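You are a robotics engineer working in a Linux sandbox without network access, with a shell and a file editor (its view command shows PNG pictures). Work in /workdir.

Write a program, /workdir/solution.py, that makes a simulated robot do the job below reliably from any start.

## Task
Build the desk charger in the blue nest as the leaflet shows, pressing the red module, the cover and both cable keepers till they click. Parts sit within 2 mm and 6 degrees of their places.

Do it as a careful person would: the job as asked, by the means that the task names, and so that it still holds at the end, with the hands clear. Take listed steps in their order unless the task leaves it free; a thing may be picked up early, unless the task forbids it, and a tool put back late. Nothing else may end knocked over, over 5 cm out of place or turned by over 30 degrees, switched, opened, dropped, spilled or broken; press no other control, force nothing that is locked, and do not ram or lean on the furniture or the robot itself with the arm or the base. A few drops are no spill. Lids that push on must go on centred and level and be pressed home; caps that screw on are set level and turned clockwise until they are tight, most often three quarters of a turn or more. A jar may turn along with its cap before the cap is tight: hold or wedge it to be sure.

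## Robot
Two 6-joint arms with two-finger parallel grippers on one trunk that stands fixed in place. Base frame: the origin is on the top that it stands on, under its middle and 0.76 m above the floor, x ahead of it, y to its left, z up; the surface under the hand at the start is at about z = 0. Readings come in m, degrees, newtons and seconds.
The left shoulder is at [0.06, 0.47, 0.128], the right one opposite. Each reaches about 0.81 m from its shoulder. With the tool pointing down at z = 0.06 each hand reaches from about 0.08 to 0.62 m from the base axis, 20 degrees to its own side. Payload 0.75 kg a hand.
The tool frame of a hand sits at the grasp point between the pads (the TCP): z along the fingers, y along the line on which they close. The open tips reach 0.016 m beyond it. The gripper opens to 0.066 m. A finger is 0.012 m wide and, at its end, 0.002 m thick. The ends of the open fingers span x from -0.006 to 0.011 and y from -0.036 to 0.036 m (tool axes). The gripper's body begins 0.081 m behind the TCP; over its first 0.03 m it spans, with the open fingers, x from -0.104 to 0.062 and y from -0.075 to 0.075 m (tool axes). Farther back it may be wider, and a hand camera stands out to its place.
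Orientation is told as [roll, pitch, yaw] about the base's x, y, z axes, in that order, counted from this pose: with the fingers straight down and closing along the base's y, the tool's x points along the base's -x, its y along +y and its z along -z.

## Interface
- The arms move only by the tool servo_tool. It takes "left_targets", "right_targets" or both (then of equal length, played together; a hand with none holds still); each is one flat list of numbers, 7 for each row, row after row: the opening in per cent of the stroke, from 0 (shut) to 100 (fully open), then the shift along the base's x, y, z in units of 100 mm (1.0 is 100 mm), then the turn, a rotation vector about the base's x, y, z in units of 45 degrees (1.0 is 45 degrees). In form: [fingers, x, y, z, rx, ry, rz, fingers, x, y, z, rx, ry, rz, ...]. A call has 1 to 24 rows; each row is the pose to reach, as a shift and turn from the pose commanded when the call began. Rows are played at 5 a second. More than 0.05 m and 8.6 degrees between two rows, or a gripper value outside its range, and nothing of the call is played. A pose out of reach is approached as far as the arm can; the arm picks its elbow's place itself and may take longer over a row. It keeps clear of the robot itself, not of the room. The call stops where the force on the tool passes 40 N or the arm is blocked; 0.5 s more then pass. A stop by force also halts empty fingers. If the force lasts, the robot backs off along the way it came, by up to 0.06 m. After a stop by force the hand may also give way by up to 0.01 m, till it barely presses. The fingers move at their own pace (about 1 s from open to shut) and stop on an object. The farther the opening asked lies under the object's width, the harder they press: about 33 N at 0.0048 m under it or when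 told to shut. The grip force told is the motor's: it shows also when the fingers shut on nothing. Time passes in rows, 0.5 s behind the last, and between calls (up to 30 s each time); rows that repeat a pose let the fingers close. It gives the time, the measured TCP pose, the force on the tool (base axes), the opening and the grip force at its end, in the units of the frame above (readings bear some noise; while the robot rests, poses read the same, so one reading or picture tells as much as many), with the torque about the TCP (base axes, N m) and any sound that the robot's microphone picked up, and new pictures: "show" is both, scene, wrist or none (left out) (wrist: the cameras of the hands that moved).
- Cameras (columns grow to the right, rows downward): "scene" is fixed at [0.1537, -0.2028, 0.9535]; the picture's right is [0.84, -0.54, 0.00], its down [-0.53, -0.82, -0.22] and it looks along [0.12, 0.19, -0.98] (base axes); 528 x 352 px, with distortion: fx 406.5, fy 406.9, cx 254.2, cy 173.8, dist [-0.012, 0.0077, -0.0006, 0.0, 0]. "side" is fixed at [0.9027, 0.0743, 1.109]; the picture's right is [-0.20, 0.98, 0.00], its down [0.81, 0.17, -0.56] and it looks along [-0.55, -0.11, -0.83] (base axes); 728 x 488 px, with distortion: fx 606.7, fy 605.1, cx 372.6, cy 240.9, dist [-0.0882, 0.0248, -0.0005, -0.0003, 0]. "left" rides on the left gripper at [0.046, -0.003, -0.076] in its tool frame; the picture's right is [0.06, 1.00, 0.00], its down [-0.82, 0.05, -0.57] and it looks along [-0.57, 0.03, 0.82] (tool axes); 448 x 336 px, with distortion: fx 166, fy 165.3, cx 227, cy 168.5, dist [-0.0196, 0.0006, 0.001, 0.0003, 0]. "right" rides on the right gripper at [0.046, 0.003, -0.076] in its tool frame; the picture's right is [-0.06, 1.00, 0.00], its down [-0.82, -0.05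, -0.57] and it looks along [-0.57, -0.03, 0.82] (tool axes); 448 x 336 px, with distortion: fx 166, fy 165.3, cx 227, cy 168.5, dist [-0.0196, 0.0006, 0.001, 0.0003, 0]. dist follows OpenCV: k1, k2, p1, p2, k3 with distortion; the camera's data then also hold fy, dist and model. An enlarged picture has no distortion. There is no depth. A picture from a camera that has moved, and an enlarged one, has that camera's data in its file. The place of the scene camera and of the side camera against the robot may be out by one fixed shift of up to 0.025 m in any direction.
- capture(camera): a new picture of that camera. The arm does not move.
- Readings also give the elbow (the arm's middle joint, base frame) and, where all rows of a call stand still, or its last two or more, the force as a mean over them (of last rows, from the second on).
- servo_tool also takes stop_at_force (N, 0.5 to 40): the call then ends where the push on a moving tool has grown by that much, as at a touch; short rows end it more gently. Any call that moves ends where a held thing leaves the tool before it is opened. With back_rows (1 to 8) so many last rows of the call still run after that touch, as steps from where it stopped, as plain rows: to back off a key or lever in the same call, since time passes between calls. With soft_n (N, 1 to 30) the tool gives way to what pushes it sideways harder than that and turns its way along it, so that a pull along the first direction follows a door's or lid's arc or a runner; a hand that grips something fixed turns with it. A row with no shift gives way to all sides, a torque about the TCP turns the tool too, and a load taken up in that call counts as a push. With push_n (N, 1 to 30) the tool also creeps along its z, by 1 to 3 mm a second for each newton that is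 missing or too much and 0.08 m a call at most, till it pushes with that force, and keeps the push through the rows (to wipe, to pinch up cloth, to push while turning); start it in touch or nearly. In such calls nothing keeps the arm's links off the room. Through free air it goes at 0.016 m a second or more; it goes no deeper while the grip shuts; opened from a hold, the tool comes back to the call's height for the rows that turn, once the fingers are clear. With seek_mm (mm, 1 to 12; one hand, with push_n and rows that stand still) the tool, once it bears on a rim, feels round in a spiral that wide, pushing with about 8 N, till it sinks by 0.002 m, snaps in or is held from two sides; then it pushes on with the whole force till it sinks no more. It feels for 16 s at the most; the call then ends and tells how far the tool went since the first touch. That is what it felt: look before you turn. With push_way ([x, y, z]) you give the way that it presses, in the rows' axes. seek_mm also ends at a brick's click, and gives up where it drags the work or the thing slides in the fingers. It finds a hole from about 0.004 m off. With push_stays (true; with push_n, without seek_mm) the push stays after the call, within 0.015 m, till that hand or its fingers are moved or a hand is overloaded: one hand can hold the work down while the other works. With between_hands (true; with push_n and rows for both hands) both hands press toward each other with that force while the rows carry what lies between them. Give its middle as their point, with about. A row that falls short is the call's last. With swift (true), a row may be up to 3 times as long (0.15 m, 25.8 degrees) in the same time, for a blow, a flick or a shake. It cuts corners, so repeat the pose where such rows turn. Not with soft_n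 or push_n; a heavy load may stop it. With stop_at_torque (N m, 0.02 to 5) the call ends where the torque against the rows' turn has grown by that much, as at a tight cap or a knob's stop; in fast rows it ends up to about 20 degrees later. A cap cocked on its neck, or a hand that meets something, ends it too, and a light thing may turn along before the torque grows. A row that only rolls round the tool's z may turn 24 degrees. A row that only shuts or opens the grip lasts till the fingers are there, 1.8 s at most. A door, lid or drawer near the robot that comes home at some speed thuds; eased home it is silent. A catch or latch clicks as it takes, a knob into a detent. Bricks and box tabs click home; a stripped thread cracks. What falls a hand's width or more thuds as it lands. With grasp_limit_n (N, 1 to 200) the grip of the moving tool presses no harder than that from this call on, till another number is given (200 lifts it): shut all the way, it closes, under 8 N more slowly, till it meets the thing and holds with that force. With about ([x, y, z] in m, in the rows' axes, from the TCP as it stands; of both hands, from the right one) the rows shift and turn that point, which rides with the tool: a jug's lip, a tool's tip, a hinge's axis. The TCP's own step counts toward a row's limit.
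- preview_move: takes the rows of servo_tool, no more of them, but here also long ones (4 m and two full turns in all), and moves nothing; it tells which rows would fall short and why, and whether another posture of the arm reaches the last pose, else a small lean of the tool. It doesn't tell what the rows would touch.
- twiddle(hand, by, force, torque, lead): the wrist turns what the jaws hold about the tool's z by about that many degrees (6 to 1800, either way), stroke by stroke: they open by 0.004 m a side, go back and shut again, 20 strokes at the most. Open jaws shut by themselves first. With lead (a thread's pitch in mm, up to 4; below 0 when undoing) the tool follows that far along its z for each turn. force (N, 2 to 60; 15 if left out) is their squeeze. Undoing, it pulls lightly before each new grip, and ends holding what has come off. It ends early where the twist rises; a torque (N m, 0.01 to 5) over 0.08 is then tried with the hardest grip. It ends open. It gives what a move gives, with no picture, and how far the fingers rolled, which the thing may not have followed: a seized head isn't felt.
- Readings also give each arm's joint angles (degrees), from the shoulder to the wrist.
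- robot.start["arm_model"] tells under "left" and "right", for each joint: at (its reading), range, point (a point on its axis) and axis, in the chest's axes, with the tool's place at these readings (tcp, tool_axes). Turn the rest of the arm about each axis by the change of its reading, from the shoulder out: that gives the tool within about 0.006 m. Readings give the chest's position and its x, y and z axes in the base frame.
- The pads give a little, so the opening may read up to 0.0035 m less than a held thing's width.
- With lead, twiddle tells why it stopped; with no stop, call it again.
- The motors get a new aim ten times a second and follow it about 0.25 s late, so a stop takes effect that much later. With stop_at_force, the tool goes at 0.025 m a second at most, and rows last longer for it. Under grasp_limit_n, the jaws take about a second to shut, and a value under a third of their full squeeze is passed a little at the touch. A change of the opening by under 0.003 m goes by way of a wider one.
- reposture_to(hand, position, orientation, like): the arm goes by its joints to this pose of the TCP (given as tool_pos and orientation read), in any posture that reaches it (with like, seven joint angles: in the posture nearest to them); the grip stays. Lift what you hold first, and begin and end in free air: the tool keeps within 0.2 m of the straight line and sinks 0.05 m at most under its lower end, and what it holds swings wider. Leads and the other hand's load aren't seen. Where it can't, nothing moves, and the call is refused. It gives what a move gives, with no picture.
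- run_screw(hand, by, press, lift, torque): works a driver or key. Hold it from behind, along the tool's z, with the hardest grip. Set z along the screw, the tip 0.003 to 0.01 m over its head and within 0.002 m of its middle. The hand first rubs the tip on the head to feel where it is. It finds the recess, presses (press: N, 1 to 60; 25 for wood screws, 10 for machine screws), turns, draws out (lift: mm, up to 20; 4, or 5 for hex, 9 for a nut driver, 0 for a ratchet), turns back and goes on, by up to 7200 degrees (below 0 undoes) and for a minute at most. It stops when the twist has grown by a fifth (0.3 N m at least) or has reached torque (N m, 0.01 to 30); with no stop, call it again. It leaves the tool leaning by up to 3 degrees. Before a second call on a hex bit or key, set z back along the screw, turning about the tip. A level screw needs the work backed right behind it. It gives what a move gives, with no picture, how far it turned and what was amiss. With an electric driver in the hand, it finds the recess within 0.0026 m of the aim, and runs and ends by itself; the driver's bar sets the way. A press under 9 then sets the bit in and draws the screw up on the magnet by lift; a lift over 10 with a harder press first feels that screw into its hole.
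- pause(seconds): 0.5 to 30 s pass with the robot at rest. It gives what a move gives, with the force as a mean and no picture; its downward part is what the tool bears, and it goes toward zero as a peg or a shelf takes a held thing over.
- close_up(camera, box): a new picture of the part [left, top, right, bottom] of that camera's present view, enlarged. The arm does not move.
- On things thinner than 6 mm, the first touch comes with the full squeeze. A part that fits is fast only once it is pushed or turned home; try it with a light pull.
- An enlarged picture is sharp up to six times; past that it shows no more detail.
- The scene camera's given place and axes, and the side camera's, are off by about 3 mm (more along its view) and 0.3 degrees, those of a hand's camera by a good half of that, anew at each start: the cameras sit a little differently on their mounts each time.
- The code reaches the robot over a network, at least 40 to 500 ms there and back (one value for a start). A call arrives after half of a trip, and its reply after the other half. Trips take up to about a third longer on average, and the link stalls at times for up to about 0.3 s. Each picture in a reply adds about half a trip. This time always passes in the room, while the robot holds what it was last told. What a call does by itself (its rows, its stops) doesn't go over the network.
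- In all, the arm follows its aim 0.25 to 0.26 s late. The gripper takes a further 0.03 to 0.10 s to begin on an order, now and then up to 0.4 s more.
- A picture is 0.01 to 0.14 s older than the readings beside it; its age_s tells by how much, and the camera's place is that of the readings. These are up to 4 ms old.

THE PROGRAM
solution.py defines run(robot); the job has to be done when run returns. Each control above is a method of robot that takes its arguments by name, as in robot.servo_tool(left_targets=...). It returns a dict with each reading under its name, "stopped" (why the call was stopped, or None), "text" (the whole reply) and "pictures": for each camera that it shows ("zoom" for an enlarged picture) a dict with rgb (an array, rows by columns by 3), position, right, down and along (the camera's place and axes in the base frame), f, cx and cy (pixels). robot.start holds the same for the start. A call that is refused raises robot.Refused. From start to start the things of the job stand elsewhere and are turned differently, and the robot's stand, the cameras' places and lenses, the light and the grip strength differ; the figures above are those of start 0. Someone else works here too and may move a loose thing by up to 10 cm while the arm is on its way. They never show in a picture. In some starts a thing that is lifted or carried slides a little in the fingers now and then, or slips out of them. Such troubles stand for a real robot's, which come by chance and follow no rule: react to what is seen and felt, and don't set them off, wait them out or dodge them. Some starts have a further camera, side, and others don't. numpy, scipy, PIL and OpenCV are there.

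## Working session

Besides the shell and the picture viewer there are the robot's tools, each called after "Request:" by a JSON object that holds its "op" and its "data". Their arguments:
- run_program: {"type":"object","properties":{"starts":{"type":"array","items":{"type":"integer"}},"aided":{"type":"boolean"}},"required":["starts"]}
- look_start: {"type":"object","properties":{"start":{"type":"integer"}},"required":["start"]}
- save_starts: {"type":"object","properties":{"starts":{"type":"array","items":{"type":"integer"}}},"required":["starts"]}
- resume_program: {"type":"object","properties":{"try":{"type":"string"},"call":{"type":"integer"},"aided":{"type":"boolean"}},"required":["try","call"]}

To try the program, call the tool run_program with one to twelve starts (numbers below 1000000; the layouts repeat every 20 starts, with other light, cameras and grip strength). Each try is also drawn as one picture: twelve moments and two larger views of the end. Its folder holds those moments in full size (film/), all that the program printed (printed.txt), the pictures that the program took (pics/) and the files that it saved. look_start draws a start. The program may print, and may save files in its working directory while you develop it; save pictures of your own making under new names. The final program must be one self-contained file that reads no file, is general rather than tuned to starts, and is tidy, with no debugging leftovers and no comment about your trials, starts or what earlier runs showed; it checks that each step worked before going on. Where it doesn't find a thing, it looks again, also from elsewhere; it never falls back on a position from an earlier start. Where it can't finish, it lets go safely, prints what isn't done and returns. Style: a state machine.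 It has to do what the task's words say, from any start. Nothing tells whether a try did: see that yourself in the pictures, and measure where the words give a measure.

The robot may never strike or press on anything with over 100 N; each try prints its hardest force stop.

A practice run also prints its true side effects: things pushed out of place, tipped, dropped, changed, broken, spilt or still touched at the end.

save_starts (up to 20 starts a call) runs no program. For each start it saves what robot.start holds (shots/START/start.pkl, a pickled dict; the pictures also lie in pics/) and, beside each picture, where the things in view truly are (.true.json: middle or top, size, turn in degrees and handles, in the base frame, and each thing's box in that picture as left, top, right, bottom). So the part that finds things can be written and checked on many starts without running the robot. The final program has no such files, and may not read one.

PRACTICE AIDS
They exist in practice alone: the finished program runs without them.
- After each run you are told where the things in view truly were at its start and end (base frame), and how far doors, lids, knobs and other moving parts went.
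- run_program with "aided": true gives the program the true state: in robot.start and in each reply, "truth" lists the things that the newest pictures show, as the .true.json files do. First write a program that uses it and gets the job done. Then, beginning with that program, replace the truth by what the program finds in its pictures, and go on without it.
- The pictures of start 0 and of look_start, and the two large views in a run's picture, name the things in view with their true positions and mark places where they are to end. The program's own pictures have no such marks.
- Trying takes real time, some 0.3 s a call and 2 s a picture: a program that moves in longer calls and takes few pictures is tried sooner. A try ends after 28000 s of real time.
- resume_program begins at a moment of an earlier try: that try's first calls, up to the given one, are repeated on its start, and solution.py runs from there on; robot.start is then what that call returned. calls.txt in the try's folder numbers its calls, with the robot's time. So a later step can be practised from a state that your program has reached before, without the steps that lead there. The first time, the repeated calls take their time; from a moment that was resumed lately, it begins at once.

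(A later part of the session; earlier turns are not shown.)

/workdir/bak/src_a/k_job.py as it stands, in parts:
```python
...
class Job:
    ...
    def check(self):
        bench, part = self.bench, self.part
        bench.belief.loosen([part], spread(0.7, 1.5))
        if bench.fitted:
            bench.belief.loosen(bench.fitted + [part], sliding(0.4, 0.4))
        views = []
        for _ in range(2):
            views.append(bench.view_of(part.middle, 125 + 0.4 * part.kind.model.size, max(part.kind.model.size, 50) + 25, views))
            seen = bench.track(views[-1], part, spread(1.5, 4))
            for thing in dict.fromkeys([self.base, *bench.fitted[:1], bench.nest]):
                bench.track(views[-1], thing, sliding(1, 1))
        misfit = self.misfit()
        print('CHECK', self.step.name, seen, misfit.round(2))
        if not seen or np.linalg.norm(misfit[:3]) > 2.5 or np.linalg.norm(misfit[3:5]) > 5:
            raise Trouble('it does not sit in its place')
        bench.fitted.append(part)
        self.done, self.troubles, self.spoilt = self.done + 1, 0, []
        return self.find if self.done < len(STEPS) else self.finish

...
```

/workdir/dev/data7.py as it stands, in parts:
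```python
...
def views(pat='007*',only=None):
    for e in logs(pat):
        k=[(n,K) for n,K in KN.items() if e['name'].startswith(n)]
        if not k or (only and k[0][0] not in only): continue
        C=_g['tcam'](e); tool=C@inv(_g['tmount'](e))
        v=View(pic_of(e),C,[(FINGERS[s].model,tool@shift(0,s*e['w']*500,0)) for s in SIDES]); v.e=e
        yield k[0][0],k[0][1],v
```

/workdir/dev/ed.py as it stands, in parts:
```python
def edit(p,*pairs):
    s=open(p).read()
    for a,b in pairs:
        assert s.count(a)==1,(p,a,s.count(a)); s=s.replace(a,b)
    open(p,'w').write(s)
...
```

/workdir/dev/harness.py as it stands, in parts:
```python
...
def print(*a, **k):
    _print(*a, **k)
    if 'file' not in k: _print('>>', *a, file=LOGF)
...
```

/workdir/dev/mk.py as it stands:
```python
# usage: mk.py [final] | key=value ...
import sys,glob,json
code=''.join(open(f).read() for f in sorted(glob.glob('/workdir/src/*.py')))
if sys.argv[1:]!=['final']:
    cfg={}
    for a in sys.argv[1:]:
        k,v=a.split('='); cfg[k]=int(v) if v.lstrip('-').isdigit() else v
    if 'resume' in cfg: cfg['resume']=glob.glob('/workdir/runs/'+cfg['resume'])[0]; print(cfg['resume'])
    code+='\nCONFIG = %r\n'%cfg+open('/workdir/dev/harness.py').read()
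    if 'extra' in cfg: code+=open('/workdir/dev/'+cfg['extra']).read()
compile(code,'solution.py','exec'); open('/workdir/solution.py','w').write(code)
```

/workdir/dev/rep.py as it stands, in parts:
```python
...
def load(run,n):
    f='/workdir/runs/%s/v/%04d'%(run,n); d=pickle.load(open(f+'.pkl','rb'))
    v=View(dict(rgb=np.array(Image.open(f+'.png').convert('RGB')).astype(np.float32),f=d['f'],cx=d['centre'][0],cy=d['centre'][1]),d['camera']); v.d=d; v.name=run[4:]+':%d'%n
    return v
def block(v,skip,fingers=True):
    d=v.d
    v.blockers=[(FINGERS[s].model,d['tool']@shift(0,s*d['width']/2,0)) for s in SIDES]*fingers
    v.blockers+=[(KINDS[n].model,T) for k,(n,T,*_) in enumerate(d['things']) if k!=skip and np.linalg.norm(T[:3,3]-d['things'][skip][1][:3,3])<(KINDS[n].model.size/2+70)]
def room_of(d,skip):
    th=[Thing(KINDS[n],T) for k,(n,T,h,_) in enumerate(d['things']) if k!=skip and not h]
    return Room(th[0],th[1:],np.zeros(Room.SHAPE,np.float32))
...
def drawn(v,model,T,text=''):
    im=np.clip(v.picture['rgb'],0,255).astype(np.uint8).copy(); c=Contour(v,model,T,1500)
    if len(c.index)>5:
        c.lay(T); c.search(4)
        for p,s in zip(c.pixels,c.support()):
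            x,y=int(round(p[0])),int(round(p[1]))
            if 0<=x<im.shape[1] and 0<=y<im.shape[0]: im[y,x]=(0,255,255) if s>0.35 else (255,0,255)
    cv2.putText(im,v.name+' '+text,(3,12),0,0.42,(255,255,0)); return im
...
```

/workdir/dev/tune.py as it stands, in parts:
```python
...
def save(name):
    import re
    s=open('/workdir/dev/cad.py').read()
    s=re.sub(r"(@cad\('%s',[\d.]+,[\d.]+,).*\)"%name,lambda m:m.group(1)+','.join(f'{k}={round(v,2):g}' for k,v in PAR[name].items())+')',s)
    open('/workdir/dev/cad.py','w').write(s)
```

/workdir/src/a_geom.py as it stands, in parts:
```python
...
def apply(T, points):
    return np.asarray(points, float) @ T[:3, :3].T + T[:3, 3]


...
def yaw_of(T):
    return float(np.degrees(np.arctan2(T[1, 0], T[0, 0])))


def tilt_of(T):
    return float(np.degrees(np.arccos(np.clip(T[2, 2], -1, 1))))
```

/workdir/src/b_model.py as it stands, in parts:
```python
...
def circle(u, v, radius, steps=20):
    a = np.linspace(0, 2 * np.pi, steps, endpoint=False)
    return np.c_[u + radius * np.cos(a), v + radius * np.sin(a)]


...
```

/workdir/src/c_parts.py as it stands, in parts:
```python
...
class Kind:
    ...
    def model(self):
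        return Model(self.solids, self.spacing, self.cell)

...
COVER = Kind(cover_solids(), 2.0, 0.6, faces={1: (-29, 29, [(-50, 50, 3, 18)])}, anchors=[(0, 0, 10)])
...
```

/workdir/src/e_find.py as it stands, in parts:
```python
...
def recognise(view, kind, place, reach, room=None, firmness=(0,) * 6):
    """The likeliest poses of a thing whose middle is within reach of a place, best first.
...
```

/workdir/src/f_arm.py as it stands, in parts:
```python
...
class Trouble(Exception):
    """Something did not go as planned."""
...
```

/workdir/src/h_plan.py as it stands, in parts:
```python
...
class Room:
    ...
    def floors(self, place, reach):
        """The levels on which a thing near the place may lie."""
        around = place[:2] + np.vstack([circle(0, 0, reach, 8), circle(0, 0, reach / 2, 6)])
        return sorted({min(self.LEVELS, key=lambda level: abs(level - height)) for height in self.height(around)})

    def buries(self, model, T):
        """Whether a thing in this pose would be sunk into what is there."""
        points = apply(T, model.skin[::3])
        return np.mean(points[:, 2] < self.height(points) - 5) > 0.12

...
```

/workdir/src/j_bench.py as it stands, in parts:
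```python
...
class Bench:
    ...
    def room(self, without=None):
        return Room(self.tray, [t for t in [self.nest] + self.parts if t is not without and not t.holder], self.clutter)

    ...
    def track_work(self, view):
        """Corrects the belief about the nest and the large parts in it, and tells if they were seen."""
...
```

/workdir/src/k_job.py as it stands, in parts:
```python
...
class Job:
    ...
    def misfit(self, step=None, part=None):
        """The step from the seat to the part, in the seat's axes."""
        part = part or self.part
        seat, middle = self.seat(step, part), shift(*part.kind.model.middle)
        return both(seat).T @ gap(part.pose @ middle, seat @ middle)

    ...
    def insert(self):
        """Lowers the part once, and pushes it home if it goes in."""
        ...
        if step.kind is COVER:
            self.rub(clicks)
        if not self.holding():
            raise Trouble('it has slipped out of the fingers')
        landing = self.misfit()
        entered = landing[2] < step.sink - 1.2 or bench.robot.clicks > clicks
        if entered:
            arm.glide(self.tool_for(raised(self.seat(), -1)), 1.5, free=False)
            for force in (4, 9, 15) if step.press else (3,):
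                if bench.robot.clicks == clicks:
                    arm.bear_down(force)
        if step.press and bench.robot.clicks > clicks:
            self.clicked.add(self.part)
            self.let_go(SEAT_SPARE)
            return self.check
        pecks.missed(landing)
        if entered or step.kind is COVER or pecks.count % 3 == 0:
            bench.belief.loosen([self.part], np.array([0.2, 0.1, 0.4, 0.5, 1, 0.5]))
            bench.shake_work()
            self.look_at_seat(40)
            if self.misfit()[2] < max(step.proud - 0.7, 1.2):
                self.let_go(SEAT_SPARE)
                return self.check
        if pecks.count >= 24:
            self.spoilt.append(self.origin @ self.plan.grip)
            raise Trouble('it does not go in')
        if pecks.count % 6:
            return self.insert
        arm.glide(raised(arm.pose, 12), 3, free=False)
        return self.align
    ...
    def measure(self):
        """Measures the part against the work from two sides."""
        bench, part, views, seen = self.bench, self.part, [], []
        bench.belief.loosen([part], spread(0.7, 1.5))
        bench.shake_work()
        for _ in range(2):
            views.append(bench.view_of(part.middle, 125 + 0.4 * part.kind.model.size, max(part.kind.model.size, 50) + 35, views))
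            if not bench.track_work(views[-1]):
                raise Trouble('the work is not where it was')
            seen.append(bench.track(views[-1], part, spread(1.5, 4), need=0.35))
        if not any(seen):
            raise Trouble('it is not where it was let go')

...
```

```bash
cd /workdir; export OMP_NUM_THREADS=1 OPENBLAS_NUM_THREADS=1; cat > /tmp/a.py <<'EOF'
import sys; sys.path.insert(0,'/workdir/dev')
from rep import *
ims=[]
for n in (615,617,662,664):
    v=load('027_start213',n); d=v.d
    k=[i for i,t in enumerate(d['things']) if t[0]=='COVER'][0]
    block(v,k); room=room_of(d,k); place=apply(d['things'][k][1],COVER.model.middle)
    print(n,place,room.floors(place,45+0.3*COVER.model.size), v.shape)
    r=recognise(v,COVER,place,45,room)
    for s in r[:3]: print('  ',apply(s.T,COVER.model.middle),'%.0f %.0f'%(yaw_of(s.T),tilt_of(s.T)),'sup %.2f col %.2f sc %.2f'%(s.support,s.colour,s.score),room.buries(COVER.model,s.T))
    ims.append(cv2.resize(drawn(v,COVER.model,r[0].T),(400,400)))
Image.fromarray(np.hstack(ims)).save('/tmp/m.png')
EOF
python /tmp/a.py
```

```text
615 [228.69  90.51  56.13] [0, 12.0, 23.0] [448 333]
   [249.55  61.58  41.21] 179 7 sup 0.30 col 0.90 sc -0.01 False
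   [235.25 141.16   5.86] 6 11 sup 0.45 col 0.66 sc -0.05 True
   [255.45 132.74  22.07] -179 4 sup 0.24 col 0.86 sc -0.08 True
617 [228.69  90.51  56.13] [0, 12.0, 23.0] [448 333]
   [238.89 115.15  10.46] -2 14 sup 0.38 col 0.77 sc -0.04 True
   [239.36 113.65  13.51] 178 12 sup 0.28 col 0.77 sc -0.11 True
   [230.79 142.66  19.69] -180 34 sup 0.35 col 0.62 sc -0.14 True
662 [225.96  90.79  25.  ] [0, 12.0, 23.0] [448 333]
   [218.04  39.76  34.01] -95 31 sup 0.32 col 0.97 sc 0.05 False
   [219.78  52.51  43.62] 91 30 sup 0.23 col 0.97 sc -0.02 False
   [219.69  55.71  48.5 ] -88 12 sup 0.26 col 0.79 sc -0.11 False
664 [220.79  91.93  48.74] [0, 12.0, 23.0, 36.0] [448 333]
   [220.64  91.43  48.19] 89 6 sup 0.75 col 0.97 sc 0.44 False
   [220.72  91.56  48.24] -91 6 sup 0.66 col 0.97 sc 0.37 False
   [231.33  89.14  56.8 ] 79 18 sup 0.41 col 0.89 sc 0.09 False
```

View /tmp/m.png

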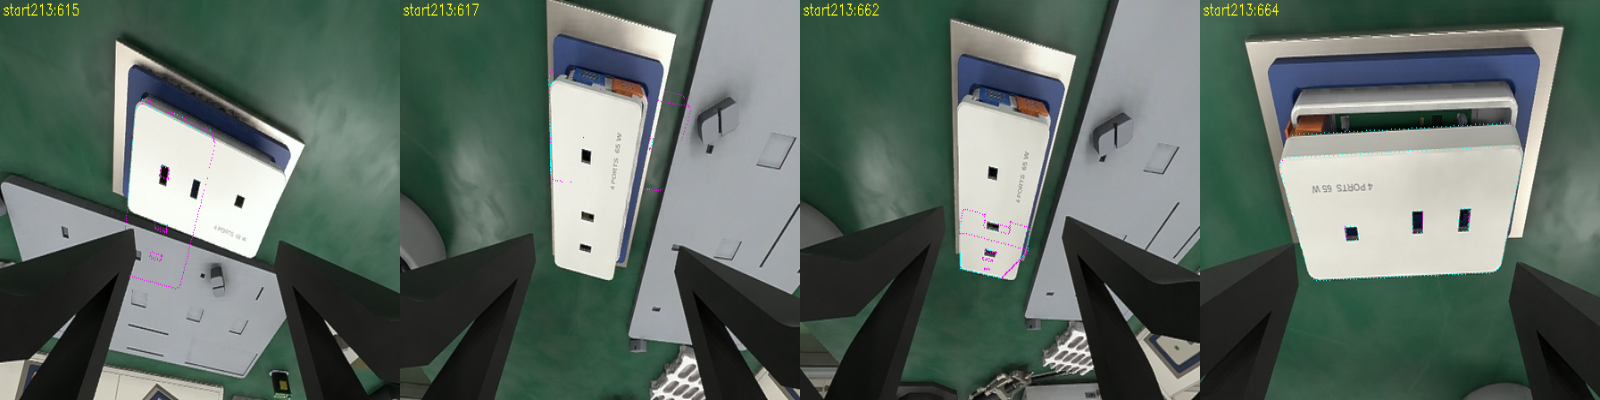

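```bash
cd /workdir; export OMP_NUM_THREADS=1 OPENBLAS_NUM_THREADS=1; cat dev/ed.py; cat > /tmp/e.py <<'EOF'
import sys; sys.path.insert(0,'/workdir/dev')
from ed import *
edit('src/k_job.py',
("""            for force in (4, 9, 15) if step.press else (3,):
""","""            for force in (3, 6) if step.press else (3,):
"""),
("""            if self.misfit()[2] < max(step.proud - 0.7, 1.2):
""","""            misfit = self.misfit()
            if misfit[2] < max(step.proud / 2, 1.2) and np.linalg.norm(misfit[:2]) < 3:
"""),
("""            if not bench.track_work(views[-1]):
                raise Trouble('the work is not where it was')
            for step in list(doubtful):
""","""            for step in list(doubtful) if bench.track_work(views[-1]) else ():
"""))
edit('src/h_plan.py',
("""        around = place[:2] + np.vstack([circle(0, 0, reach, 8), circle(0, 0, reach / 2, 6)])
""","""        around = place[:2] + np.vstack([circle(0, 0, share * reach, 8) for share in (1, 0.6, 0.3)])
"""))
EOF
python /tmp/e.py; python /tmp/a.py; sed -n 1,40p dev/t_loc.py
```

```text
def edit(p,*pairs):
    s=open(p).read()
    for a,b in pairs:
        assert s.count(a)==1,(p,a,s.count(a)); s=s.replace(a,b)
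    open(p,'w').write(s)
def between(p,a,b,new):
    s=open(p).read(); i=s.index(a); j=s.index(b,i) if b else len(s); open(p,'w').write(s[:i]+new+s[j:])
615 [228.69  90.51  56.13] [0, 12.0, 23.0, 36.0, 52.0] [448 333]
   [219.4   91.54  49.68] 89 6 sup 0.79 col 0.97 sc 0.49 False
   [219.25  91.77  49.94] -91 6 sup 0.69 col 0.98 sc 0.40 False
   [256.01  58.36  25.02] 179 12 sup 0.25 col 0.85 sc -0.07 True
617 [228.69  90.51  56.13] [0, 12.0, 23.0, 36.0, 52.0] [448 333]
   [220.    92.33  49.7 ] 89 6 sup 0.76 col 0.98 sc 0.44 False
   [219.95  92.32  49.33] -91 7 sup 0.61 col 0.98 sc 0.31 False
   [237.03 107.37   2.12] 178 17 sup 0.49 col 0.69 sc -0.04 True
662 [225.96  90.79  25.  ] [0, 12.0, 23.0, 36.0, 52.0] [448 333]
   [220.79  91.92  48.73] 89 7 sup 0.79 col 0.98 sc 0.47 False
   [220.85  91.9   48.34] -91 7 sup 0.65 col 0.98 sc 0.34 False
   [245.23 112.96  41.07] -5 18 sup 0.29 col 0.82 sc -0.06 False
664 [220.79  91.93  48.74] [0, 12.0, 23.0, 36.0, 52.0] [448 333]
   [220.64  91.43  48.19] 89 6 sup 0.75 col 0.97 sc 0.44 False
   [220.72  91.57  48.25] -91 6 sup 0.66 col 0.97 sc 0.37 False
   [216.48 138.55   5.22] -178 4 sup 0.51 col 0.95 sc 0.17 True
exec(open('/workdir/dev/rep.py').read())
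ims=[]
def swing(m,T,mm,deg):
    A=lever(T[:3,3]-apply(T,m.middle)); return A@np.diag(spread(mm,deg)**2)@A.T
for run,name,ns,mid in locates(sys.argv[2] if len(sys.argv)>2 else '0[12]*'):
    if name not in sys.argv[1].split(',') or not ns or (run=='022_start1' and ns[0]>350) or (run=='022_start5' and ns[0]>330): continue
    K=KINDS[name]; m=K.model; views=[]; rivals=[]; t0=time.time(); txt=''
    for n in ns:
        v=load(run,n)
        ks=[k for k,t in enumerate(v.d['things']) if t[0]==name]
        if not ks: break
        k=min(ks,key=lambda k:np.linalg.norm(apply(v.d['things'][k][1],m.middle)-mid))
        block(v,k); place=apply(v.d['things'][k][1],m.middle); views.append(v)
        F=recognise(v,K,place,14,room_of(v.d,k))
        fresh=[s.T for s in F]
        rivals=weighed(views,K,fresh[:3]+[r[-1].T for _,r in rivals]+fresh[3:],np.eye(4),0)
        best=rivals[0][1]; T=best[-1].T
        txt+=' | s%s d%.2f az%.0f'%(','.join('%.2f'%s.support for s in best),rivals[0][0]-(rivals[1][0] if len(rivals)>1 else -9),np.degrees(np.arctan2(T[1,2],T[0,2])) if tilt_of(T)>45 and tilt_of(T)<135 else yaw_of(T))
        if len(views)==2: break
    if not views: continue
    t=truth_of(v,name,mid)
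    print(v.name,name[:4],t and (t['yaw'],t['tilt']),'t%.0f'%tilt_of(T),t and (apply(T,m.middle)-np.array(t['centre'])*1000).round(0),txt,'%.1fs'%(time.time()-t0))
    ims.append(drawn(v,m,T))
sheet(ims[:20],5,'/tmp/m.png')
```

```bash
cd /workdir; export OMP_NUM_THREADS=1 OPENBLAS_NUM_THREADS=1; python dev/mk.py limit=6000; timeout 300 python dev/fake.py 8 2>&1 | tail -3
```

```text
insert
insert
insert 25
```

Request:
{"op": "run_program", "data": {"starts": [221,222,225,226,229,231,235,237,239,204,224,233], "aided": true}}

```text
start 221: the program ran to its end; ended at 1250 s after 618 calls; force stops 0; side effects: none; picture: runs/028_start221/film.png
truly, at the start (base frame, m): assembly nest middle [0.226, -0.028, 0.011], turned -85.0 degrees; lower housing middle [0.457, 0.09, 0.02], turned -90.0 degrees; main board middle [0.455, -0.15, 0.022], turned -90.0 degrees; mains inlet middle [0.515, 0.114, 0.011], turned -129.0 degrees; blue port block middle [0.507, -0.143, 0.011], turned 176.0 degrees; orange port block middle [0.206, -0.152, 0.011], turned -100.0 degrees; cooling block middle [0.275, -0.185, 0.005], turned -129.0 degrees; light guide middle [0.19, 0.098, 0.016], turned -177.0 degrees; control module middle [0.261, 0.133, 0.003], turned 7.0 degrees; top cover middle [0.457, -0.038, 0.018], turned -90.0 degrees; cable keeper middle [0.327, 0.021, 0.02], turned 179.0 degrees; cable keeper middle [0.369, -0.129, 0.02], turned -87.0 degrees; closing jig middle [0.33, 0.22, 0.021], turned -90.0 degrees; kit tray middle [0.395, -0.022, 0.006], turned -90.0 degrees; screwed charger board middle [0.475, 0.22, 0.02], turned -80.0 degrees; feeder side door middle [0.445, -0.459, 0.271], turned to 0.0 degrees (shut 0.0, open 110.0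)
truly, at the end (base frame, m): assembly nest middle [0.226, -0.028, 0.011], turned -85.0 degrees; lower housing middle [0.226, -0.027, 0.026], turned -85.0 degrees; main board middle [0.226, -0.027, 0.033], turned -85.0 degrees; mains inlet middle [0.222, 0.021, 0.033], turned -85.0 degrees; blue port block middle [0.243, -0.075, 0.033], turned -85.0 degrees; orange port block middle [0.217, -0.077, 0.033], turned -85.0 degrees; cooling block middle [0.227, -0.026, 0.033], turned 95.0 degrees; light guide middle [0.233, -0.053, 0.036], turned -162.0 degrees; control module middle [0.228, -0.04, 0.035], turned 94.0 degrees; top cover middle [0.226, -0.027, 0.042], turned -85.0 degrees; cable keeper middle [0.224, 0.005, 0.057], turned 95.0 degrees; cable keeper middle [0.226, -0.019, 0.057], turned 95.0 degrees; usb test plug middle [0.203, 0.525, 0.004], turned -90.0 degrees; charger middle [0.278, 0.433, 0.01], turned -105.0 degrees; electric screwdriver middle [0.268, -0.47, 0.02], turned -33.0 degrees; tester power button middle [0.244, 0.575, 0.027], slid to -0.0 (shut 0.0, open 0.003)
truly, parts that move: feeder side door turns from 0 (shut) to 110 (open) degrees: 0 at the start, 0 to 0 on the way, 0 at the end; tester power button slides from 0 (shut) to 3 (open) mm: -0 at the start, -0 to -0 on the way, -0 at the end; direction switch slides from 0 (shut) to 12 (open) mm: 0 at the start, 0 to 0 on the way, 0 at the end
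lower housing: it does not sit in its place
light guide: it is not in the fingers as it should be
red module: it is no longer where it was seen
The charger is built.
END done 11 calls 618 t=1250 real=2316 cpu=180

start 222: the program ran to its end; ended at 934 s after 483 calls; force stops 0; side effects: none; picture: runs/028_start222/film.png
truly, at the start (base frame, m): assembly nest middle [0.19, -0.014, 0.011], turned -95.0 degrees; lower housing middle [0.42, 0.107, 0.022], turned -104.0 degrees; main board middle [0.426, -0.16, 0.023], turned -38.0 degrees; mains inlet middle [0.247, 0.112, 0.011], turned -165.0 degrees; blue port block middle [0.316, 0.051, 0.023], turned -9.0 degrees; orange port block middle [0.334, -0.099, 0.023], turned -91.0 degrees; cooling block middle [0.297, -0.211, 0.005], turned -98.0 degrees; light guide middle [0.209, 0.125, 0.016], turned -65.0 degrees; control module middle [0.325, 0.098, 0.018], turned -90.0 degrees; top cover middle [0.457, -0.038, 0.018], turned -90.0 degrees; cable keeper middle [0.494, 0.103, 0.02], turned 88.0 degrees; cable keeper middle [0.395, -0.014, 0.02], turned 84.0 degrees; closing jig middle [0.33, 0.22, 0.021], turned -90.0 degrees; kit tray middle [0.395, -0.022, 0.006], turned -90.0 degrees; screwed charger board middle [0.475, 0.22, 0.02], turned -80.0 degrees; feeder side door middle [0.445, -0.459, 0.271], turned to 0.0 degrees (shut 0.0, open 110.0)
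truly, at the end (base frame, m): assembly nest middle [0.19, -0.014, 0.011], turned -95.0 degrees; lower housing middle [0.19, -0.015, 0.026], turned -95.0 degrees; main board middle [0.19, -0.014, 0.033], turned -95.0 degrees; mains inlet middle [0.194, 0.034, 0.033], turned -95.0 degrees; blue port block middle [0.199, -0.064, 0.033], turned -95.0 degrees; orange port block middle [0.173, -0.062, 0.033], turned -95.0 degrees; cooling block middle [0.19, -0.013, 0.033], turned -95.0 degrees; light guide middle [0.191, -0.041, 0.036], turned 109.0 degrees; control module middle [0.189, -0.027, 0.035], turned -95.0 degrees; top cover middle [0.19, -0.015, 0.042], turned -95.0 degrees; cable keeper middle [0.191, -0.007, 0.057], turned -95.0 degrees; cable keeper middle [0.193, 0.017, 0.057], turned -95.0 degrees; usb test plug middle [0.203, 0.525, 0.004], turned -90.0 degrees; electric screwdriver middle [0.268, -0.47, 0.02], turned -33.0 degrees; charger middle [0.278, 0.433, 0.01], turned -105.0 degrees; tester power button middle [0.244, 0.575, 0.027], slid to -0.0 (shut 0.0, open 0.003)
truly, parts that move: feeder side door turns from 0 (shut) to 110 (open) degrees: 0 at the start, 0 to 0 on the way, 0 at the end; direction switch slides from 0 (shut) to 12 (open) mm: 0 at the start, 0 to 0 on the way, 0 at the end; tester power button slides from 0 (shut) to 3 (open) mm: -0 at the start, -0 to -0 on the way, -0 at the end
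The charger is built.
END done 11 calls 483 t=934 real=1937 cpu=134

start 225: the program ran to its end; ended at 1097 s after 518 calls; force stops 0; side effects: none; picture: runs/028_start225/film.png
truly, at the start (base frame, m): assembly nest middle [0.188, -0.107, 0.011], turned -112.0 degrees; lower housing middle [0.446, -0.02, 0.022], turned -16.0 degrees; main board middle [0.455, -0.25, 0.022], turned -90.0 degrees; mains inlet middle [0.414, 0.086, 0.011], turned -151.0 degrees; blue port block middle [0.262, -0.266, 0.011], turned 136.0 degrees; orange port block middle [0.521, -0.161, 0.011], turned 145.0 degrees; cooling block middle [0.385, -0.157, 0.017], turned -18.0 degrees; light guide middle [0.22, 0.042, 0.016], turned -46.0 degrees; control module middle [0.27, -0.08, 0.003], turned -12.0 degrees; top cover middle [0.457, -0.138, 0.018], turned -90.0 degrees; cable keeper middle [0.534, 0.102, 0.008], turned 161.0 degrees; cable keeper middle [0.266, -0.375, 0.008], turned 106.0 degrees; closing jig middle [0.33, 0.12, 0.021], turned -90.0 degrees; screwed charger board middle [0.475, 0.12, 0.02], turned -80.0 degrees; kit tray middle [0.395, -0.122, 0.006], turned -90.0 degrees; fitted charger board middle [0.291, 0.234, 0.01], turned -50.0 degrees
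truly, at the end (base frame, m): assembly nest middle [0.188, -0.106, 0.011], turned -112.0 degrees; lower housing middle [0.188, -0.107, 0.026], turned 68.0 degrees; main board middle [0.188, -0.107, 0.033], turned 67.0 degrees; mains inlet middle [0.169, -0.152, 0.033], turned 68.0 degrees; blue port block middle [0.195, -0.057, 0.033], turned 68.0 degrees; orange port block middle [0.219, -0.067, 0.033], turned 68.0 degrees; cooling block middle [0.188, -0.107, 0.033], turned -113.0 degrees; light guide middle [0.195, -0.08, 0.036], turned -74.0 degrees; control module middle [0.193, -0.095, 0.035], turned -113.0 degrees; top cover middle [0.188, -0.107, 0.042], turned 68.0 degrees; cable keeper middle [0.176, -0.136, 0.057], turned 68.0 degrees; cable keeper middle [0.185, -0.114, 0.057], turned -112.0 degrees; usb test plug middle [0.203, 0.425, 0.004], turned -90.0 degrees; tester power button middle [0.244, 0.475, 0.027], slid to -0.0 (shut 0.0, open 0.003); test button middle [0.244, 0.522, 0.027], slid to -0.0 (shut 0.0, open 0.003); fitted charger board middle [0.267, 0.336, 0.01], turned -105.0 degrees
truly, parts that move: feeder side door turns from 0 (shut) to 110 (open) degrees: 0 at the start, 0 to 0 on the way, 0 at the end; tester power button slides from 0 (shut) to 3 (open) mm: -0 at the start, -0 to -0 on the way, -0 at the end; test button slides from 0 (shut) to 3 (open) mm: -0 at the start, -0 to -0 on the way, -0 at the end
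lower housing: it is no longer where it was seen
The charger is built.
END done 11 calls 518 t=1097 real=2039 cpu=149

start 226: the program ran to its end; ended at 976 s after 478 calls; force stops 0; side effects: none; picture: runs/028_start226/film.png
truly, at the start (base frame, m): assembly nest middle [0.188, 0.125, 0.011], turned 29.0 degrees; lower housing middle [0.442, 0.213, 0.022], turned 48.0 degrees; main board middle [0.427, -0.034, 0.023], turned -3.0 degrees; mains inlet middle [0.332, 0.147, 0.023], turned 129.0 degrees; blue port block middle [0.296, 0.016, 0.023], turned -15.0 degrees; orange port block middle [0.52, 0.098, 0.011], turned 177.0 degrees; cooling block middle [0.265, -0.06, 0.005], turned -172.0 degrees; light guide middle [0.528, 0.187, 0.016], turned -79.0 degrees; control module middle [0.27, 0.237, 0.003], turned 180.0 degrees; top cover middle [0.457, 0.062, 0.018], turned -90.0 degrees; cable keeper middle [0.52, -0.006, 0.008], turned -153.0 degrees; cable keeper middle [0.397, 0.068, 0.02], turned 58.0 degrees; kit tray middle [0.395, 0.078, 0.006], turned -90.0 degrees; closing jig middle [0.33, 0.32, 0.021], turned -90.0 degrees; screwed charger board middle [0.475, 0.32, 0.02], turned -80.0 degrees; fitted charger board middle [0.291, 0.434, 0.01], turned -50.0 degrees
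truly, at the end (base frame, m): assembly nest middle [0.188, 0.125, 0.011], turned 29.0 degrees; lower housing middle [0.187, 0.125, 0.026], turned 29.0 degrees; main board middle [0.187, 0.125, 0.033], turned 29.0 degrees; mains inlet middle [0.145, 0.101, 0.033], turned 30.0 degrees; blue port block middle [0.223, 0.16, 0.033], turned 29.0 degrees; orange port block middle [0.236, 0.138, 0.033], turned 29.0 degrees; cooling block middle [0.187, 0.124, 0.033], turned -151.0 degrees; light guide middle [0.209, 0.142, 0.036], turned 56.0 degrees; control module middle [0.199, 0.131, 0.035], turned -151.0 degrees; top cover middle [0.187, 0.125, 0.042], turned 30.0 degrees; cable keeper middle [0.18, 0.121, 0.057], turned 29.0 degrees; cable keeper middle [0.16, 0.109, 0.057], turned 30.0 degrees; electric screwdriver middle [0.268, -0.37, 0.02], turned -33.0 degrees; fitted charger board middle [0.291, 0.434, 0.01], turned -50.0 degrees; usb test plug middle [0.203, 0.625, 0.004], turned -90.0 degrees
truly, parts that move: feeder side door turns from 0 (shut) to 110 (open) degrees: 0 at the start, 0 to 0 on the way, 0 at the end; direction switch slides from 0 (shut) to 12 (open) mm: 0 at the start, 0 to 0 on the way, 0 at the end
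red module: the left hand was stopped on its way
The charger is built.
END done 11 calls 478 t=976 real=1937 cpu=138

start 229: the program ran to its end; ended at 1575 s after 779 calls; force stops 0; side effects: none; picture: runs/028_start229/film.png
truly, at the start (base frame, m): assembly nest middle [0.182, 0.048, 0.011], turned -84.0 degrees; lower housing middle [0.457, 0.19, 0.02], turned -90.0 degrees; main board middle [0.455, -0.05, 0.022], turned -90.0 degrees; mains inlet middle [0.515, -0.073, 0.011], turned -63.0 degrees; blue port block middle [0.34, 0.096, 0.023], turned -159.0 degrees; orange port block middle [0.376, 0.138, 0.023], turned -13.0 degrees; cooling block middle [0.379, -0.042, 0.021], turned -90.0 degrees; light guide middle [0.194, 0.237, 0.016], turned -78.0 degrees; control module middle [0.409, 0.303, 0.003], turned -143.0 degrees; top cover middle [0.457, 0.062, 0.018], turned -90.0 degrees; cable keeper middle [0.237, 0.316, 0.008], turned 63.0 degrees; cable keeper middle [0.343, -0.077, 0.02], turned -147.0 degrees; kit tray middle [0.395, 0.078, 0.006], turned -90.0 degrees; torn foam tray middle [0.446, -0.194, 0.01], turned -105.0 degrees; feeder side door middle [0.445, -0.359, 0.271], turned to 0.0 degrees (shut 0.0, open 110.0); closing jig middle [0.33, 0.32, 0.021], turned -90.0 degrees
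truly, at the end (base frame, m): assembly nest middle [0.182, 0.047, 0.011], turned -84.0 degrees; lower housing middle [0.176, 0.046, 0.029], turned -84.0 degrees; main board middle [0.177, 0.046, 0.035], turned -84.0 degrees; mains inlet middle [0.172, 0.095, 0.035], turned -84.0 degrees; blue port block middle [0.195, 0.002, 0.04], turned -71.0 degrees; orange port block middle [0.169, -0.003, 0.036], turned -85.0 degrees; cooling block middle [0.178, 0.047, 0.035], turned 96.0 degrees; light guide middle [0.184, 0.02, 0.038], turned -83.0 degrees; control module middle [0.179, 0.033, 0.038], turned 95.0 degrees; top cover middle [0.457, 0.062, 0.018], turned -90.0 degrees; cable keeper middle [0.237, 0.316, 0.008], turned 63.0 degrees; cable keeper middle [0.343, -0.077, 0.02], turned -147.0 degrees; electric screwdriver middle [0.268, -0.37, 0.02], turned -33.0 degrees
truly, parts that move: feeder side door turns from 0 (shut) to 110 (open) degrees: 0 at the start, 0 to 0 on the way, 0 at the end; manual feed button slides from 0 (shut) to 3 (open) mm: -0 at the start, -0 to -0 on the way, -0 at the end
main board: something is in the way of the fingers
blue port block: it does not sit in its place
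blue port block: its place is not where it was
blue port block: its place is not where it was
lower housing: it may have come loose
blue port block: it does not go in
lower housing: it may have come loose
blue port block: it is nowhere to be seen
lower housing: it may have come loose
blue port block: it is nowhere to be seen
Not fitted: blue port block, top cover, first cable keeper, second cable keeper
END done 7 calls 779 t=1575 real=3279 cpu=273

start 231: the program ran to its end; ended at 1586 s after 685 calls; force stops 0; side effects: none; picture: runs/028_start231/film.png
truly, at the start (base frame, m): assembly nest middle [0.195, 0.067, 0.011], turned 174.0 degrees; lower housing middle [0.435, 0.219, 0.022], turned 178.0 degrees; main board middle [0.455, -0.05, 0.022], turned -90.0 degrees; mains inlet middle [0.227, 0.198, 0.011], turned -109.0 degrees; blue port block middle [0.365, 0.003, 0.023], turned -26.0 degrees; orange port block middle [0.518, -0.057, 0.011], turned 20.0 degrees; cooling block middle [0.27, -0.098, 0.005], turned -150.0 degrees; light guide middle [0.269, -0.034, 0.006], turned 90.0 degrees; control module middle [0.213, 0.25, 0.003], turned -116.0 degrees; top cover middle [0.457, 0.062, 0.018], turned -90.0 degrees; cable keeper middle [0.218, -0.093, 0.008], turned 174.0 degrees; cable keeper middle [0.399, 0.114, 0.02], turned 168.0 degrees; closing jig middle [0.33, 0.32, 0.021], turned -90.0 degrees; screwed charger board middle [0.475, 0.32, 0.02], turned -80.0 degrees; torn foam tray middle [0.446, -0.194, 0.01], turned -105.0 degrees; kit tray middle [0.395, 0.078, 0.006], turned -90.0 degrees
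truly, at the end (base frame, m): assembly nest middle [0.195, 0.066, 0.011], turned 174.0 degrees; lower housing middle [0.195, 0.067, 0.026], turned -6.0 degrees; main board middle [0.195, 0.067, 0.033], turned -6.0 degrees; mains inlet middle [0.147, 0.072, 0.033], turned -6.0 degrees; blue port block middle [0.245, 0.075, 0.033], turned -6.0 degrees; orange port block middle [0.243, 0.049, 0.033], turned -6.0 degrees; cooling block middle [0.194, 0.067, 0.033], turned 174.0 degrees; light guide middle [0.223, 0.068, 0.036], turned -5.0 degrees; control module middle [0.208, 0.066, 0.035], turned 174.0 degrees; top cover middle [0.195, 0.067, 0.042], turned -6.0 degrees; cable keeper middle [0.187, 0.067, 0.057], turned 174.0 degrees; cable keeper middle [0.164, 0.07, 0.057], turned -6.0 degrees; electric screwdriver middle [0.268, -0.37, 0.02], turned -33.0 degrees
truly, parts that move: feeder side door turns from 0 (shut) to 110 (open) degrees: 0 at the start, 0 to 0 on the way, 0 at the end; direction switch slides from 0 (shut) to 12 (open) mm: 0 at the start, 0 to 0 on the way, 0 at the end
The charger is built.
END done 11 calls 685 t=1586 real=4051 cpu=156

start 235: the program ran to its end; ended at 1202 s after 618 calls; force stops 0; side effects: none; picture: runs/028_start235/film.png
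truly, at the start (base frame, m): assembly nest middle [0.187, -0.093, 0.011], turned -118.0 degrees; lower housing middle [0.457, 0.09, 0.02], turned -90.0 degrees; main board middle [0.343, -0.123, 0.023], turned 83.0 degrees; mains inlet middle [0.273, 0.039, 0.011], turned -101.0 degrees; blue port block middle [0.516, 0.035, 0.011], turned 178.0 degrees; orange port block middle [0.467, -0.143, 0.022], turned -38.0 degrees; cooling block middle [0.179, 0.087, 0.005], turned 63.0 degrees; light guide middle [0.51, 0.215, 0.016], turned 82.0 degrees; control module middle [0.417, 0.229, 0.003], turned 147.0 degrees; top cover middle [0.457, -0.038, 0.018], turned -90.0 degrees; cable keeper middle [0.389, 0.17, 0.007], turned 68.0 degrees; cable keeper middle [0.252, 0.149, 0.008], turned 117.0 degrees; kit tray middle [0.395, -0.022, 0.006], turned -90.0 degrees; closing jig middle [0.33, 0.22, 0.021], turned -90.0 degrees; screwed charger board middle [0.475, 0.22, 0.02], turned -80.0 degrees; torn foam tray middle [0.446, -0.294, 0.01], turned -105.0 degrees
truly, at the end (base frame, m): assembly nest middle [0.187, -0.093, 0.011], turned -118.0 degrees; lower housing middle [0.188, -0.093, 0.026], turned 62.0 degrees; main board middle [0.188, -0.093, 0.033], turned 61.0 degrees; mains inlet middle [0.165, -0.136, 0.033], turned 62.0 degrees; blue port block middle [0.199, -0.044, 0.033], turned 62.0 degrees; orange port block middle [0.222, -0.056, 0.033], turned 62.0 degrees; cooling block middle [0.187, -0.094, 0.033], turned -118.0 degrees; light guide middle [0.198, -0.067, 0.036], turned 29.0 degrees; control module middle [0.194, -0.082, 0.035], turned -119.0 degrees; top cover middle [0.188, -0.093, 0.042], turned 62.0 degrees; cable keeper middle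 [0.173, -0.122, 0.057], turned -118.0 degrees; cable keeper middle [0.184, -0.1, 0.057], turned -118.0 degrees; usb test plug middle [0.203, 0.525, 0.004], turned -90.0 degrees; electric screwdriver middle [0.268, -0.47, 0.02], turned -33.0 degrees; charger middle [0.278, 0.433, 0.01], turned -105.0 degrees
truly, parts that move: feeder side door turns from 0 (shut) to 110 (open) degrees: 0 at the start, 0 to 0 on the way, 0 at the end; direction switch slides from 0 (shut) to 12 (open) mm: 0 at the start, 0 to 0 on the way, 0 at the end
The charger is built.
END done 11 calls 618 t=1202 real=2554 cpu=158

start 237: the program ran to its end; ended at 1110 s after 554 calls; force stops 0; side effects: none; picture: runs/028_start237/film.png
truly, at the start (base frame, m): assembly nest middle [0.17, -0.055, 0.011], turned -96.0 degrees; lower housing middle [0.457, 0.04, 0.02], turned -90.0 degrees; main board middle [0.47, -0.22, 0.023], turned 169.0 degrees; mains inlet middle [0.283, -0.262, 0.011], turned 14.0 degrees; blue port block middle [0.332, 0.095, 0.023], turned -100.0 degrees; orange port block middle [0.216, -0.194, 0.011], turned -109.0 degrees; cooling block middle [0.264, -0.14, 0.005], turned 79.0 degrees; light guide middle [0.392, 0.12, 0.016], turned -27.0 degrees; control module middle [0.26, 0.024, 0.003], turned 50.0 degrees; top cover middle [0.457, -0.088, 0.018], turned -90.0 degrees; cable keeper middle [0.261, -0.206, 0.008], turned 54.0 degrees; cable keeper middle [0.377, -0.077, 0.02], turned 51.0 degrees; charger shell middle [0.473, 0.49, 0.014], turned -85.0 degrees; charger shell middle [0.473, 0.435, 0.014], turned -91.0 degrees; charger tester middle [0.295, 0.6, 0.05], turned -90.0 degrees; usb test lead middle [0.338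, 0.436, 0.003]
truly, at the end (base frame, m): assembly nest middle [0.17, -0.055, 0.011], turned -96.0 degrees; lower housing middle [0.17, -0.054, 0.026], turned 84.0 degrees; main board middle [0.17, -0.054, 0.033], turned 84.0 degrees; mains inlet middle [0.165, -0.103, 0.033], turned 84.0 degrees; blue port block middle [0.163, -0.004, 0.033], turned 84.0 degrees; orange port block middle [0.188, -0.007, 0.033], turned 84.0 degrees; cooling block middle [0.17, -0.055, 0.033], turned -97.0 degrees; light guide middle [0.169, -0.027, 0.036], turned -18.0 degrees; control module middle [0.172, -0.042, 0.035], turned -97.0 degrees; top cover middle [0.17, -0.054, 0.042], turned 84.0 degrees; cable keeper middle [0.169, -0.062, 0.057], turned -97.0 degrees; cable keeper middle [0.167, -0.086, 0.057], turned 84.0 degrees; usb test plug middle [0.203, 0.475, 0.004], turned -90.0 degrees; fitted charger board middle [0.267, 0.386, 0.01], turned -105.0 degrees; tester power button middle [0.244, 0.525, 0.027], slid to -0.0 (shut 0.0, open 0.003); charger middle [0.278, 0.383, 0.01], turned -105.0 degrees
truly, parts that move: feeder side door turns from 0 (shut) to 110 (open) degrees: 0 at the start, 0 to 0 on the way, 0 at the end; tester power button slides from 0 (shut) to 3 (open) mm: -0 at the start, -0 to -0 on the way, -0 at the end; direction switch slides from 0 (shut) to 12 (open) mm: 0 at the start, 0 to 0 on the way, 0 at the end
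The charger is built.
END done 11 calls 554 t=1110 real=2302 cpu=153

start 239: the program ran to its end; ended at 1116 s after 578 calls; force stops 0; side effects: none; picture: runs/028_start239/film.png
truly, at the start (base frame, m): assembly nest middle [0.202, 0.098, 0.011], turned -111.0 degrees; lower housing middle [0.457, 0.09, 0.02], turned -90.0 degrees; main board middle [0.455, -0.15, 0.022], turned -90.0 degrees; mains inlet middle [0.4, 0.134, 0.023], turned 158.0 degrees; blue port block middle [0.241, -0.1, 0.011], turned -3.0 degrees; orange port block middle [0.366, -0.005, 0.023], turned -149.0 degrees; cooling block middle [0.182, -0.075, 0.005], turned -165.0 degrees; light guide middle [0.513, -0.055, 0.016], turned 82.0 degrees; control module middle [0.233, -0.162, 0.003], turned -17.0 degrees; top cover middle [0.457, -0.038, 0.018], turned -90.0 degrees; cable keeper middle [0.326, -0.13, 0.02], turned -15.0 degrees; cable keeper middle [0.517, 0.041, 0.008], turned 77.0 degrees; closing jig middle [0.33, 0.22, 0.021], turned -90.0 degrees; kit tray middle [0.395, -0.022, 0.006], turned -90.0 degrees; fitted charger board middle [0.291, 0.334, 0.01], turned -50.0 degrees; charger middle [0.3, 0.342, 0.01], turned -50.0 degrees
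truly, at the end (base frame, m): assembly nest middle [0.202, 0.098, 0.011], turned -111.0 degrees; lower housing middle [0.202, 0.098, 0.026], turned -111.0 degrees; main board middle [0.202, 0.099, 0.033], turned -110.0 degrees; mains inlet middle [0.219, 0.144, 0.032], turned -111.0 degrees; blue port block middle [0.197, 0.048, 0.032], turned -111.0 degrees; orange port block middle [0.172, 0.058, 0.032], turned -111.0 degrees; cooling block middle [0.202, 0.1, 0.032], turned 70.0 degrees; light guide middle [0.184, 0.082, 0.032], turned -143.0 degrees; control module middle [0.198, 0.086, 0.035], turned 70.0 degrees; top cover middle [0.457, -0.038, 0.018], turned -90.0 degrees; cable keeper middle [0.325, -0.13, 0.02], turned -15.0 degrees; cable keeper middle [0.517, 0.041, 0.008], turned 77.0 degrees; usb test plug middle [0.203, 0.525, 0.004], turned -90.0 degrees; fitted charger board middle [0.267, 0.436, 0.01], turned -105.0 degrees; charger middle [0.278, 0.433, 0.01], turned -105.0 degrees; electric screwdriver middle [0.268, -0.47, 0.02], turned -33.0 degrees
truly, parts that move: feeder side door turns from 0 (shut) to 110 (open) degrees: 0 at the start, 0 to 0 on the way, 0 at the end
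light guide: it may have come loose
light guide: there is no way to take hold of it
light guide: there is no way to take hold of it
light guide: there is no way to take hold of it
light guide: there is no way to take hold of it
light guide: there is no way to take hold of it
light guide: there is no way to take hold of it
light guide: there is no way to take hold of it
light guide: there is no way to take hold of it
light guide: there is no way to take hold of it
light guide: there is no way to take hold of it
Not fitted: light guide, top cover, first cable keeper, second cable keeper
END done 7 calls 578 t=1116 real=2193 cpu=300

start 204: the program ran to its end; ended at 1218 s after 532 calls; force stops 0; side effects: none; picture: runs/028_start204/film.png
truly, at the start (base frame, m): assembly nest middle [0.184, -0.033, 0.011], turned -160.0 degrees; lower housing middle [0.457, 0.09, 0.02], turned -90.0 degrees; main board middle [0.47, -0.164, 0.023], turned -178.0 degrees; mains inlet middle [0.346, 0.147, 0.023], turned -65.0 degrees; blue port block middle [0.376, -0.173, 0.023], turned -24.0 degrees; orange port block middle [0.315, -0.219, 0.009], turned 99.0 degrees; cooling block middle [0.388, -0.055, 0.017], turned -63.0 degrees; light guide middle [0.278, 0.137, 0.016], turned 123.0 degrees; control module middle [0.225, 0.091, 0.003], turned -155.0 degrees; top cover middle [0.457, -0.038, 0.018], turned -90.0 degrees; cable keeper middle [0.232, -0.148, 0.008], turned -111.0 degrees; cable keeper middle [0.413, 0.203, 0.008], turned 65.0 degrees; closing jig middle [0.33, 0.22, 0.021], turned -90.0 degrees; kit tray middle [0.395, -0.022, 0.006], turned -90.0 degrees; screwed charger board middle [0.475, 0.22, 0.02], turned -80.0 degrees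; torn foam tray middle [0.446, -0.294, 0.01], turned -105.0 degrees
truly, at the end (base frame, m): assembly nest middle [0.184, -0.033, 0.011], turned -160.0 degrees; lower housing middle [0.184, -0.034, 0.026], turned 20.0 degrees; main board middle [0.184, -0.034, 0.033], turned 21.0 degrees; mains inlet middle [0.138, -0.051, 0.033], turned 20.0 degrees; blue port block middle [0.225, -0.005, 0.033], turned 20.0 degrees; orange port block middle [0.234, -0.029, 0.033], turned 20.0 degrees; cooling block middle [0.183, -0.034, 0.033], turned -159.0 degrees; light guide middle [0.207, -0.021, 0.036], turned -147.0 degrees; control module middle [0.196, -0.029, 0.035], turned -159.0 degrees; top cover middle [0.184, -0.034, 0.042], turned 20.0 degrees; cable keeper middle [0.177, -0.036, 0.057], turned -160.0 degrees; cable keeper middle [0.154, -0.045, 0.057], turned 20.0 degrees; usb test plug middle [0.203, 0.525, 0.004], turned -90.0 degrees; electric screwdriver middle [0.268, -0.47, 0.02], turned -33.0 degrees; fitted charger board middle [0.267, 0.436, 0.01], turned -105.0 degrees; charger middle [0.278, 0.433, 0.01], turned -105.0 degrees
truly, parts that move: feeder side door turns from 0 (shut) to 110 (open) degrees: 0 at the start, 0 to 0 on the way, 0 at the end
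The charger is built.
END done 11 calls 532 t=1218 real=2387 cpu=155

start 224: the program ran to its end; ended at 2013 s after 1106 calls; force stops 0; side effects: none; picture: runs/028_start224/film.png
truly, at the start (base frame, m): assembly nest middle [0.184, -0.033, 0.011], turned -160.0 degrees; lower housing middle [0.457, 0.09, 0.02], turned -90.0 degrees; main board middle [0.47, -0.164, 0.023], turned -178.0 degrees; mains inlet middle [0.346, 0.147, 0.023], turned -65.0 degrees; blue port block middle [0.376, -0.173, 0.023], turned -24.0 degrees; orange port block middle [0.315, -0.219, 0.009], turned 99.0 degrees; cooling block middle [0.388, -0.055, 0.017], turned -63.0 degrees; light guide middle [0.278, 0.137, 0.016], turned 123.0 degrees; control module middle [0.225, 0.091, 0.003], turned -155.0 degrees; top cover middle [0.457, -0.038, 0.018], turned -90.0 degrees; cable keeper middle [0.232, -0.148, 0.008], turned -111.0 degrees; cable keeper middle [0.413, 0.203, 0.008], turned 65.0 degrees; kit tray middle [0.395, -0.022, 0.006], turned -90.0 degrees; closing jig middle [0.33, 0.22, 0.021], turned -90.0 degrees; screwed charger board middle [0.475, 0.22, 0.02], turned -80.0 degrees; torn foam tray middle [0.446, -0.294, 0.01], turned -105.0 degrees
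truly, at the end (base frame, m): assembly nest middle [0.184, -0.033, 0.011], turned -160.0 degrees; lower housing middle [0.184, -0.033, 0.026], turned 20.0 degrees; main board middle [0.183, -0.033, 0.033], turned 20.0 degrees; mains inlet middle [0.138, -0.05, 0.033], turned 20.0 degrees; blue port block middle [0.225, -0.004, 0.033], turned 20.0 degrees; orange port block middle [0.234, -0.028, 0.033], turned 20.0 degrees; cooling block middle [0.182, -0.033, 0.033], turned -160.0 degrees; light guide middle [0.207, -0.019, 0.036], turned 109.0 degrees; control module middle [0.195, -0.028, 0.035], turned 20.0 degrees; top cover middle [0.184, -0.033, 0.042], turned 21.0 degrees; cable keeper middle [0.176, -0.036, 0.057], turned -159.0 degrees; cable keeper middle [0.154, -0.044, 0.057], turned 21.0 degrees; usb test plug middle [0.203, 0.525, 0.004], turned -90.0 degrees; fitted charger board middle [0.267, 0.436, 0.01], turned -105.0 degrees; electric screwdriver middle [0.268, -0.47, 0.02], turned -33.0 degrees; charger middle [0.278, 0.433, 0.01], turned -105.0 degrees
truly, parts that move: feeder side door turns from 0 (shut) to 110 (open) degrees: 0 at the start, 0 to 0 on the way, 0 at the end
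light guide: its place is not where it was
cooling block: its place is not where it was
cooling block: it does not go in
red module: it is not in the fingers as it should be
mains inlet: the nest is not where it was
mains inlet: it is nowhere to be seen
mains inlet: the nest is not where it was
orange port block: its place is not where it was
The charger is built.
END done 11 calls 1106 t=2014 real=4036 cpu=390

start 233: the program ran to its end; ended at 933 s after 505 calls; force stops 0; side effects: none; picture: runs/028_start233/film.png
truly, at the start (base frame, m): assembly nest middle [0.23, 0.089, 0.011], turned -92.0 degrees; lower housing middle [0.457, 0.19, 0.02], turned -90.0 degrees; main board middle [0.455, -0.05, 0.022], turned -90.0 degrees; mains inlet middle [0.334, 0.084, 0.023], turned -92.0 degrees; blue port block middle [0.223, -0.059, 0.011], turned -101.0 degrees; orange port block middle [0.384, -0.014, 0.023], turned 99.0 degrees; cooling block middle [0.267, -0.07, 0.005], turned 163.0 degrees; light guide middle [0.327, -0.042, 0.024], turned 39.0 degrees; control module middle [0.269, 0.221, 0.003], turned -40.0 degrees; top cover middle [0.457, 0.062, 0.018], turned -90.0 degrees; cable keeper middle [0.319, 0.136, 0.02], turned -59.0 degrees; cable keeper middle [0.316, -0.111, 0.011], turned 151.0 degrees; torn foam tray middle [0.446, -0.194, 0.01], turned -105.0 degrees; kit tray middle [0.395, 0.078, 0.006], turned -90.0 degrees; closing jig middle [0.33, 0.32, 0.021], turned -90.0 degrees; feeder side door middle [0.445, -0.359, 0.271], turned to 0.0 degrees (shut 0.0, open 110.0)
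truly, at the end (base frame, m): assembly nest middle [0.23, 0.089, 0.011], turned -92.0 degrees; lower housing middle [0.229, 0.089, 0.026], turned 89.0 degrees; main board middle [0.229, 0.089, 0.033], turned 88.0 degrees; mains inlet middle [0.228, 0.04, 0.033], turned 88.0 degrees; blue port block middle [0.218, 0.138, 0.033], turned 88.0 degrees; orange port block middle [0.244, 0.137, 0.033], turned 88.0 degrees; cooling block middle [0.23, 0.088, 0.033], turned -92.0 degrees; light guide middle [0.227, 0.116, 0.036], turned 176.0 degrees; control module middle [0.23, 0.102, 0.035], turned -92.0 degrees; top cover middle [0.229, 0.089, 0.042], turned 88.0 degrees; cable keeper middle [0.228, 0.057, 0.057], turned -92.0 degrees; cable keeper middle [0.229, 0.081, 0.057], turned -92.0 degrees; electric screwdriver middle [0.268, -0.37, 0.02], turned -33.0 degrees; fitted charger board middle [0.291, 0.434, 0.01], turned -50.0 degrees; fitted charger board middle [0.267, 0.536, 0.01], turned -105.0 degrees; usb test plug middle [0.203, 0.625, 0.004], turned -90.0 degrees
truly, parts that move: feeder side door turns from 0 (shut) to 110 (open) degrees: 0 at the start, 0 to 0 on the way, 0 at the end
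light guide: something is in the way of the fingers
The charger is built.
END done 11 calls 505 t=933 real=1822 cpu=134
```

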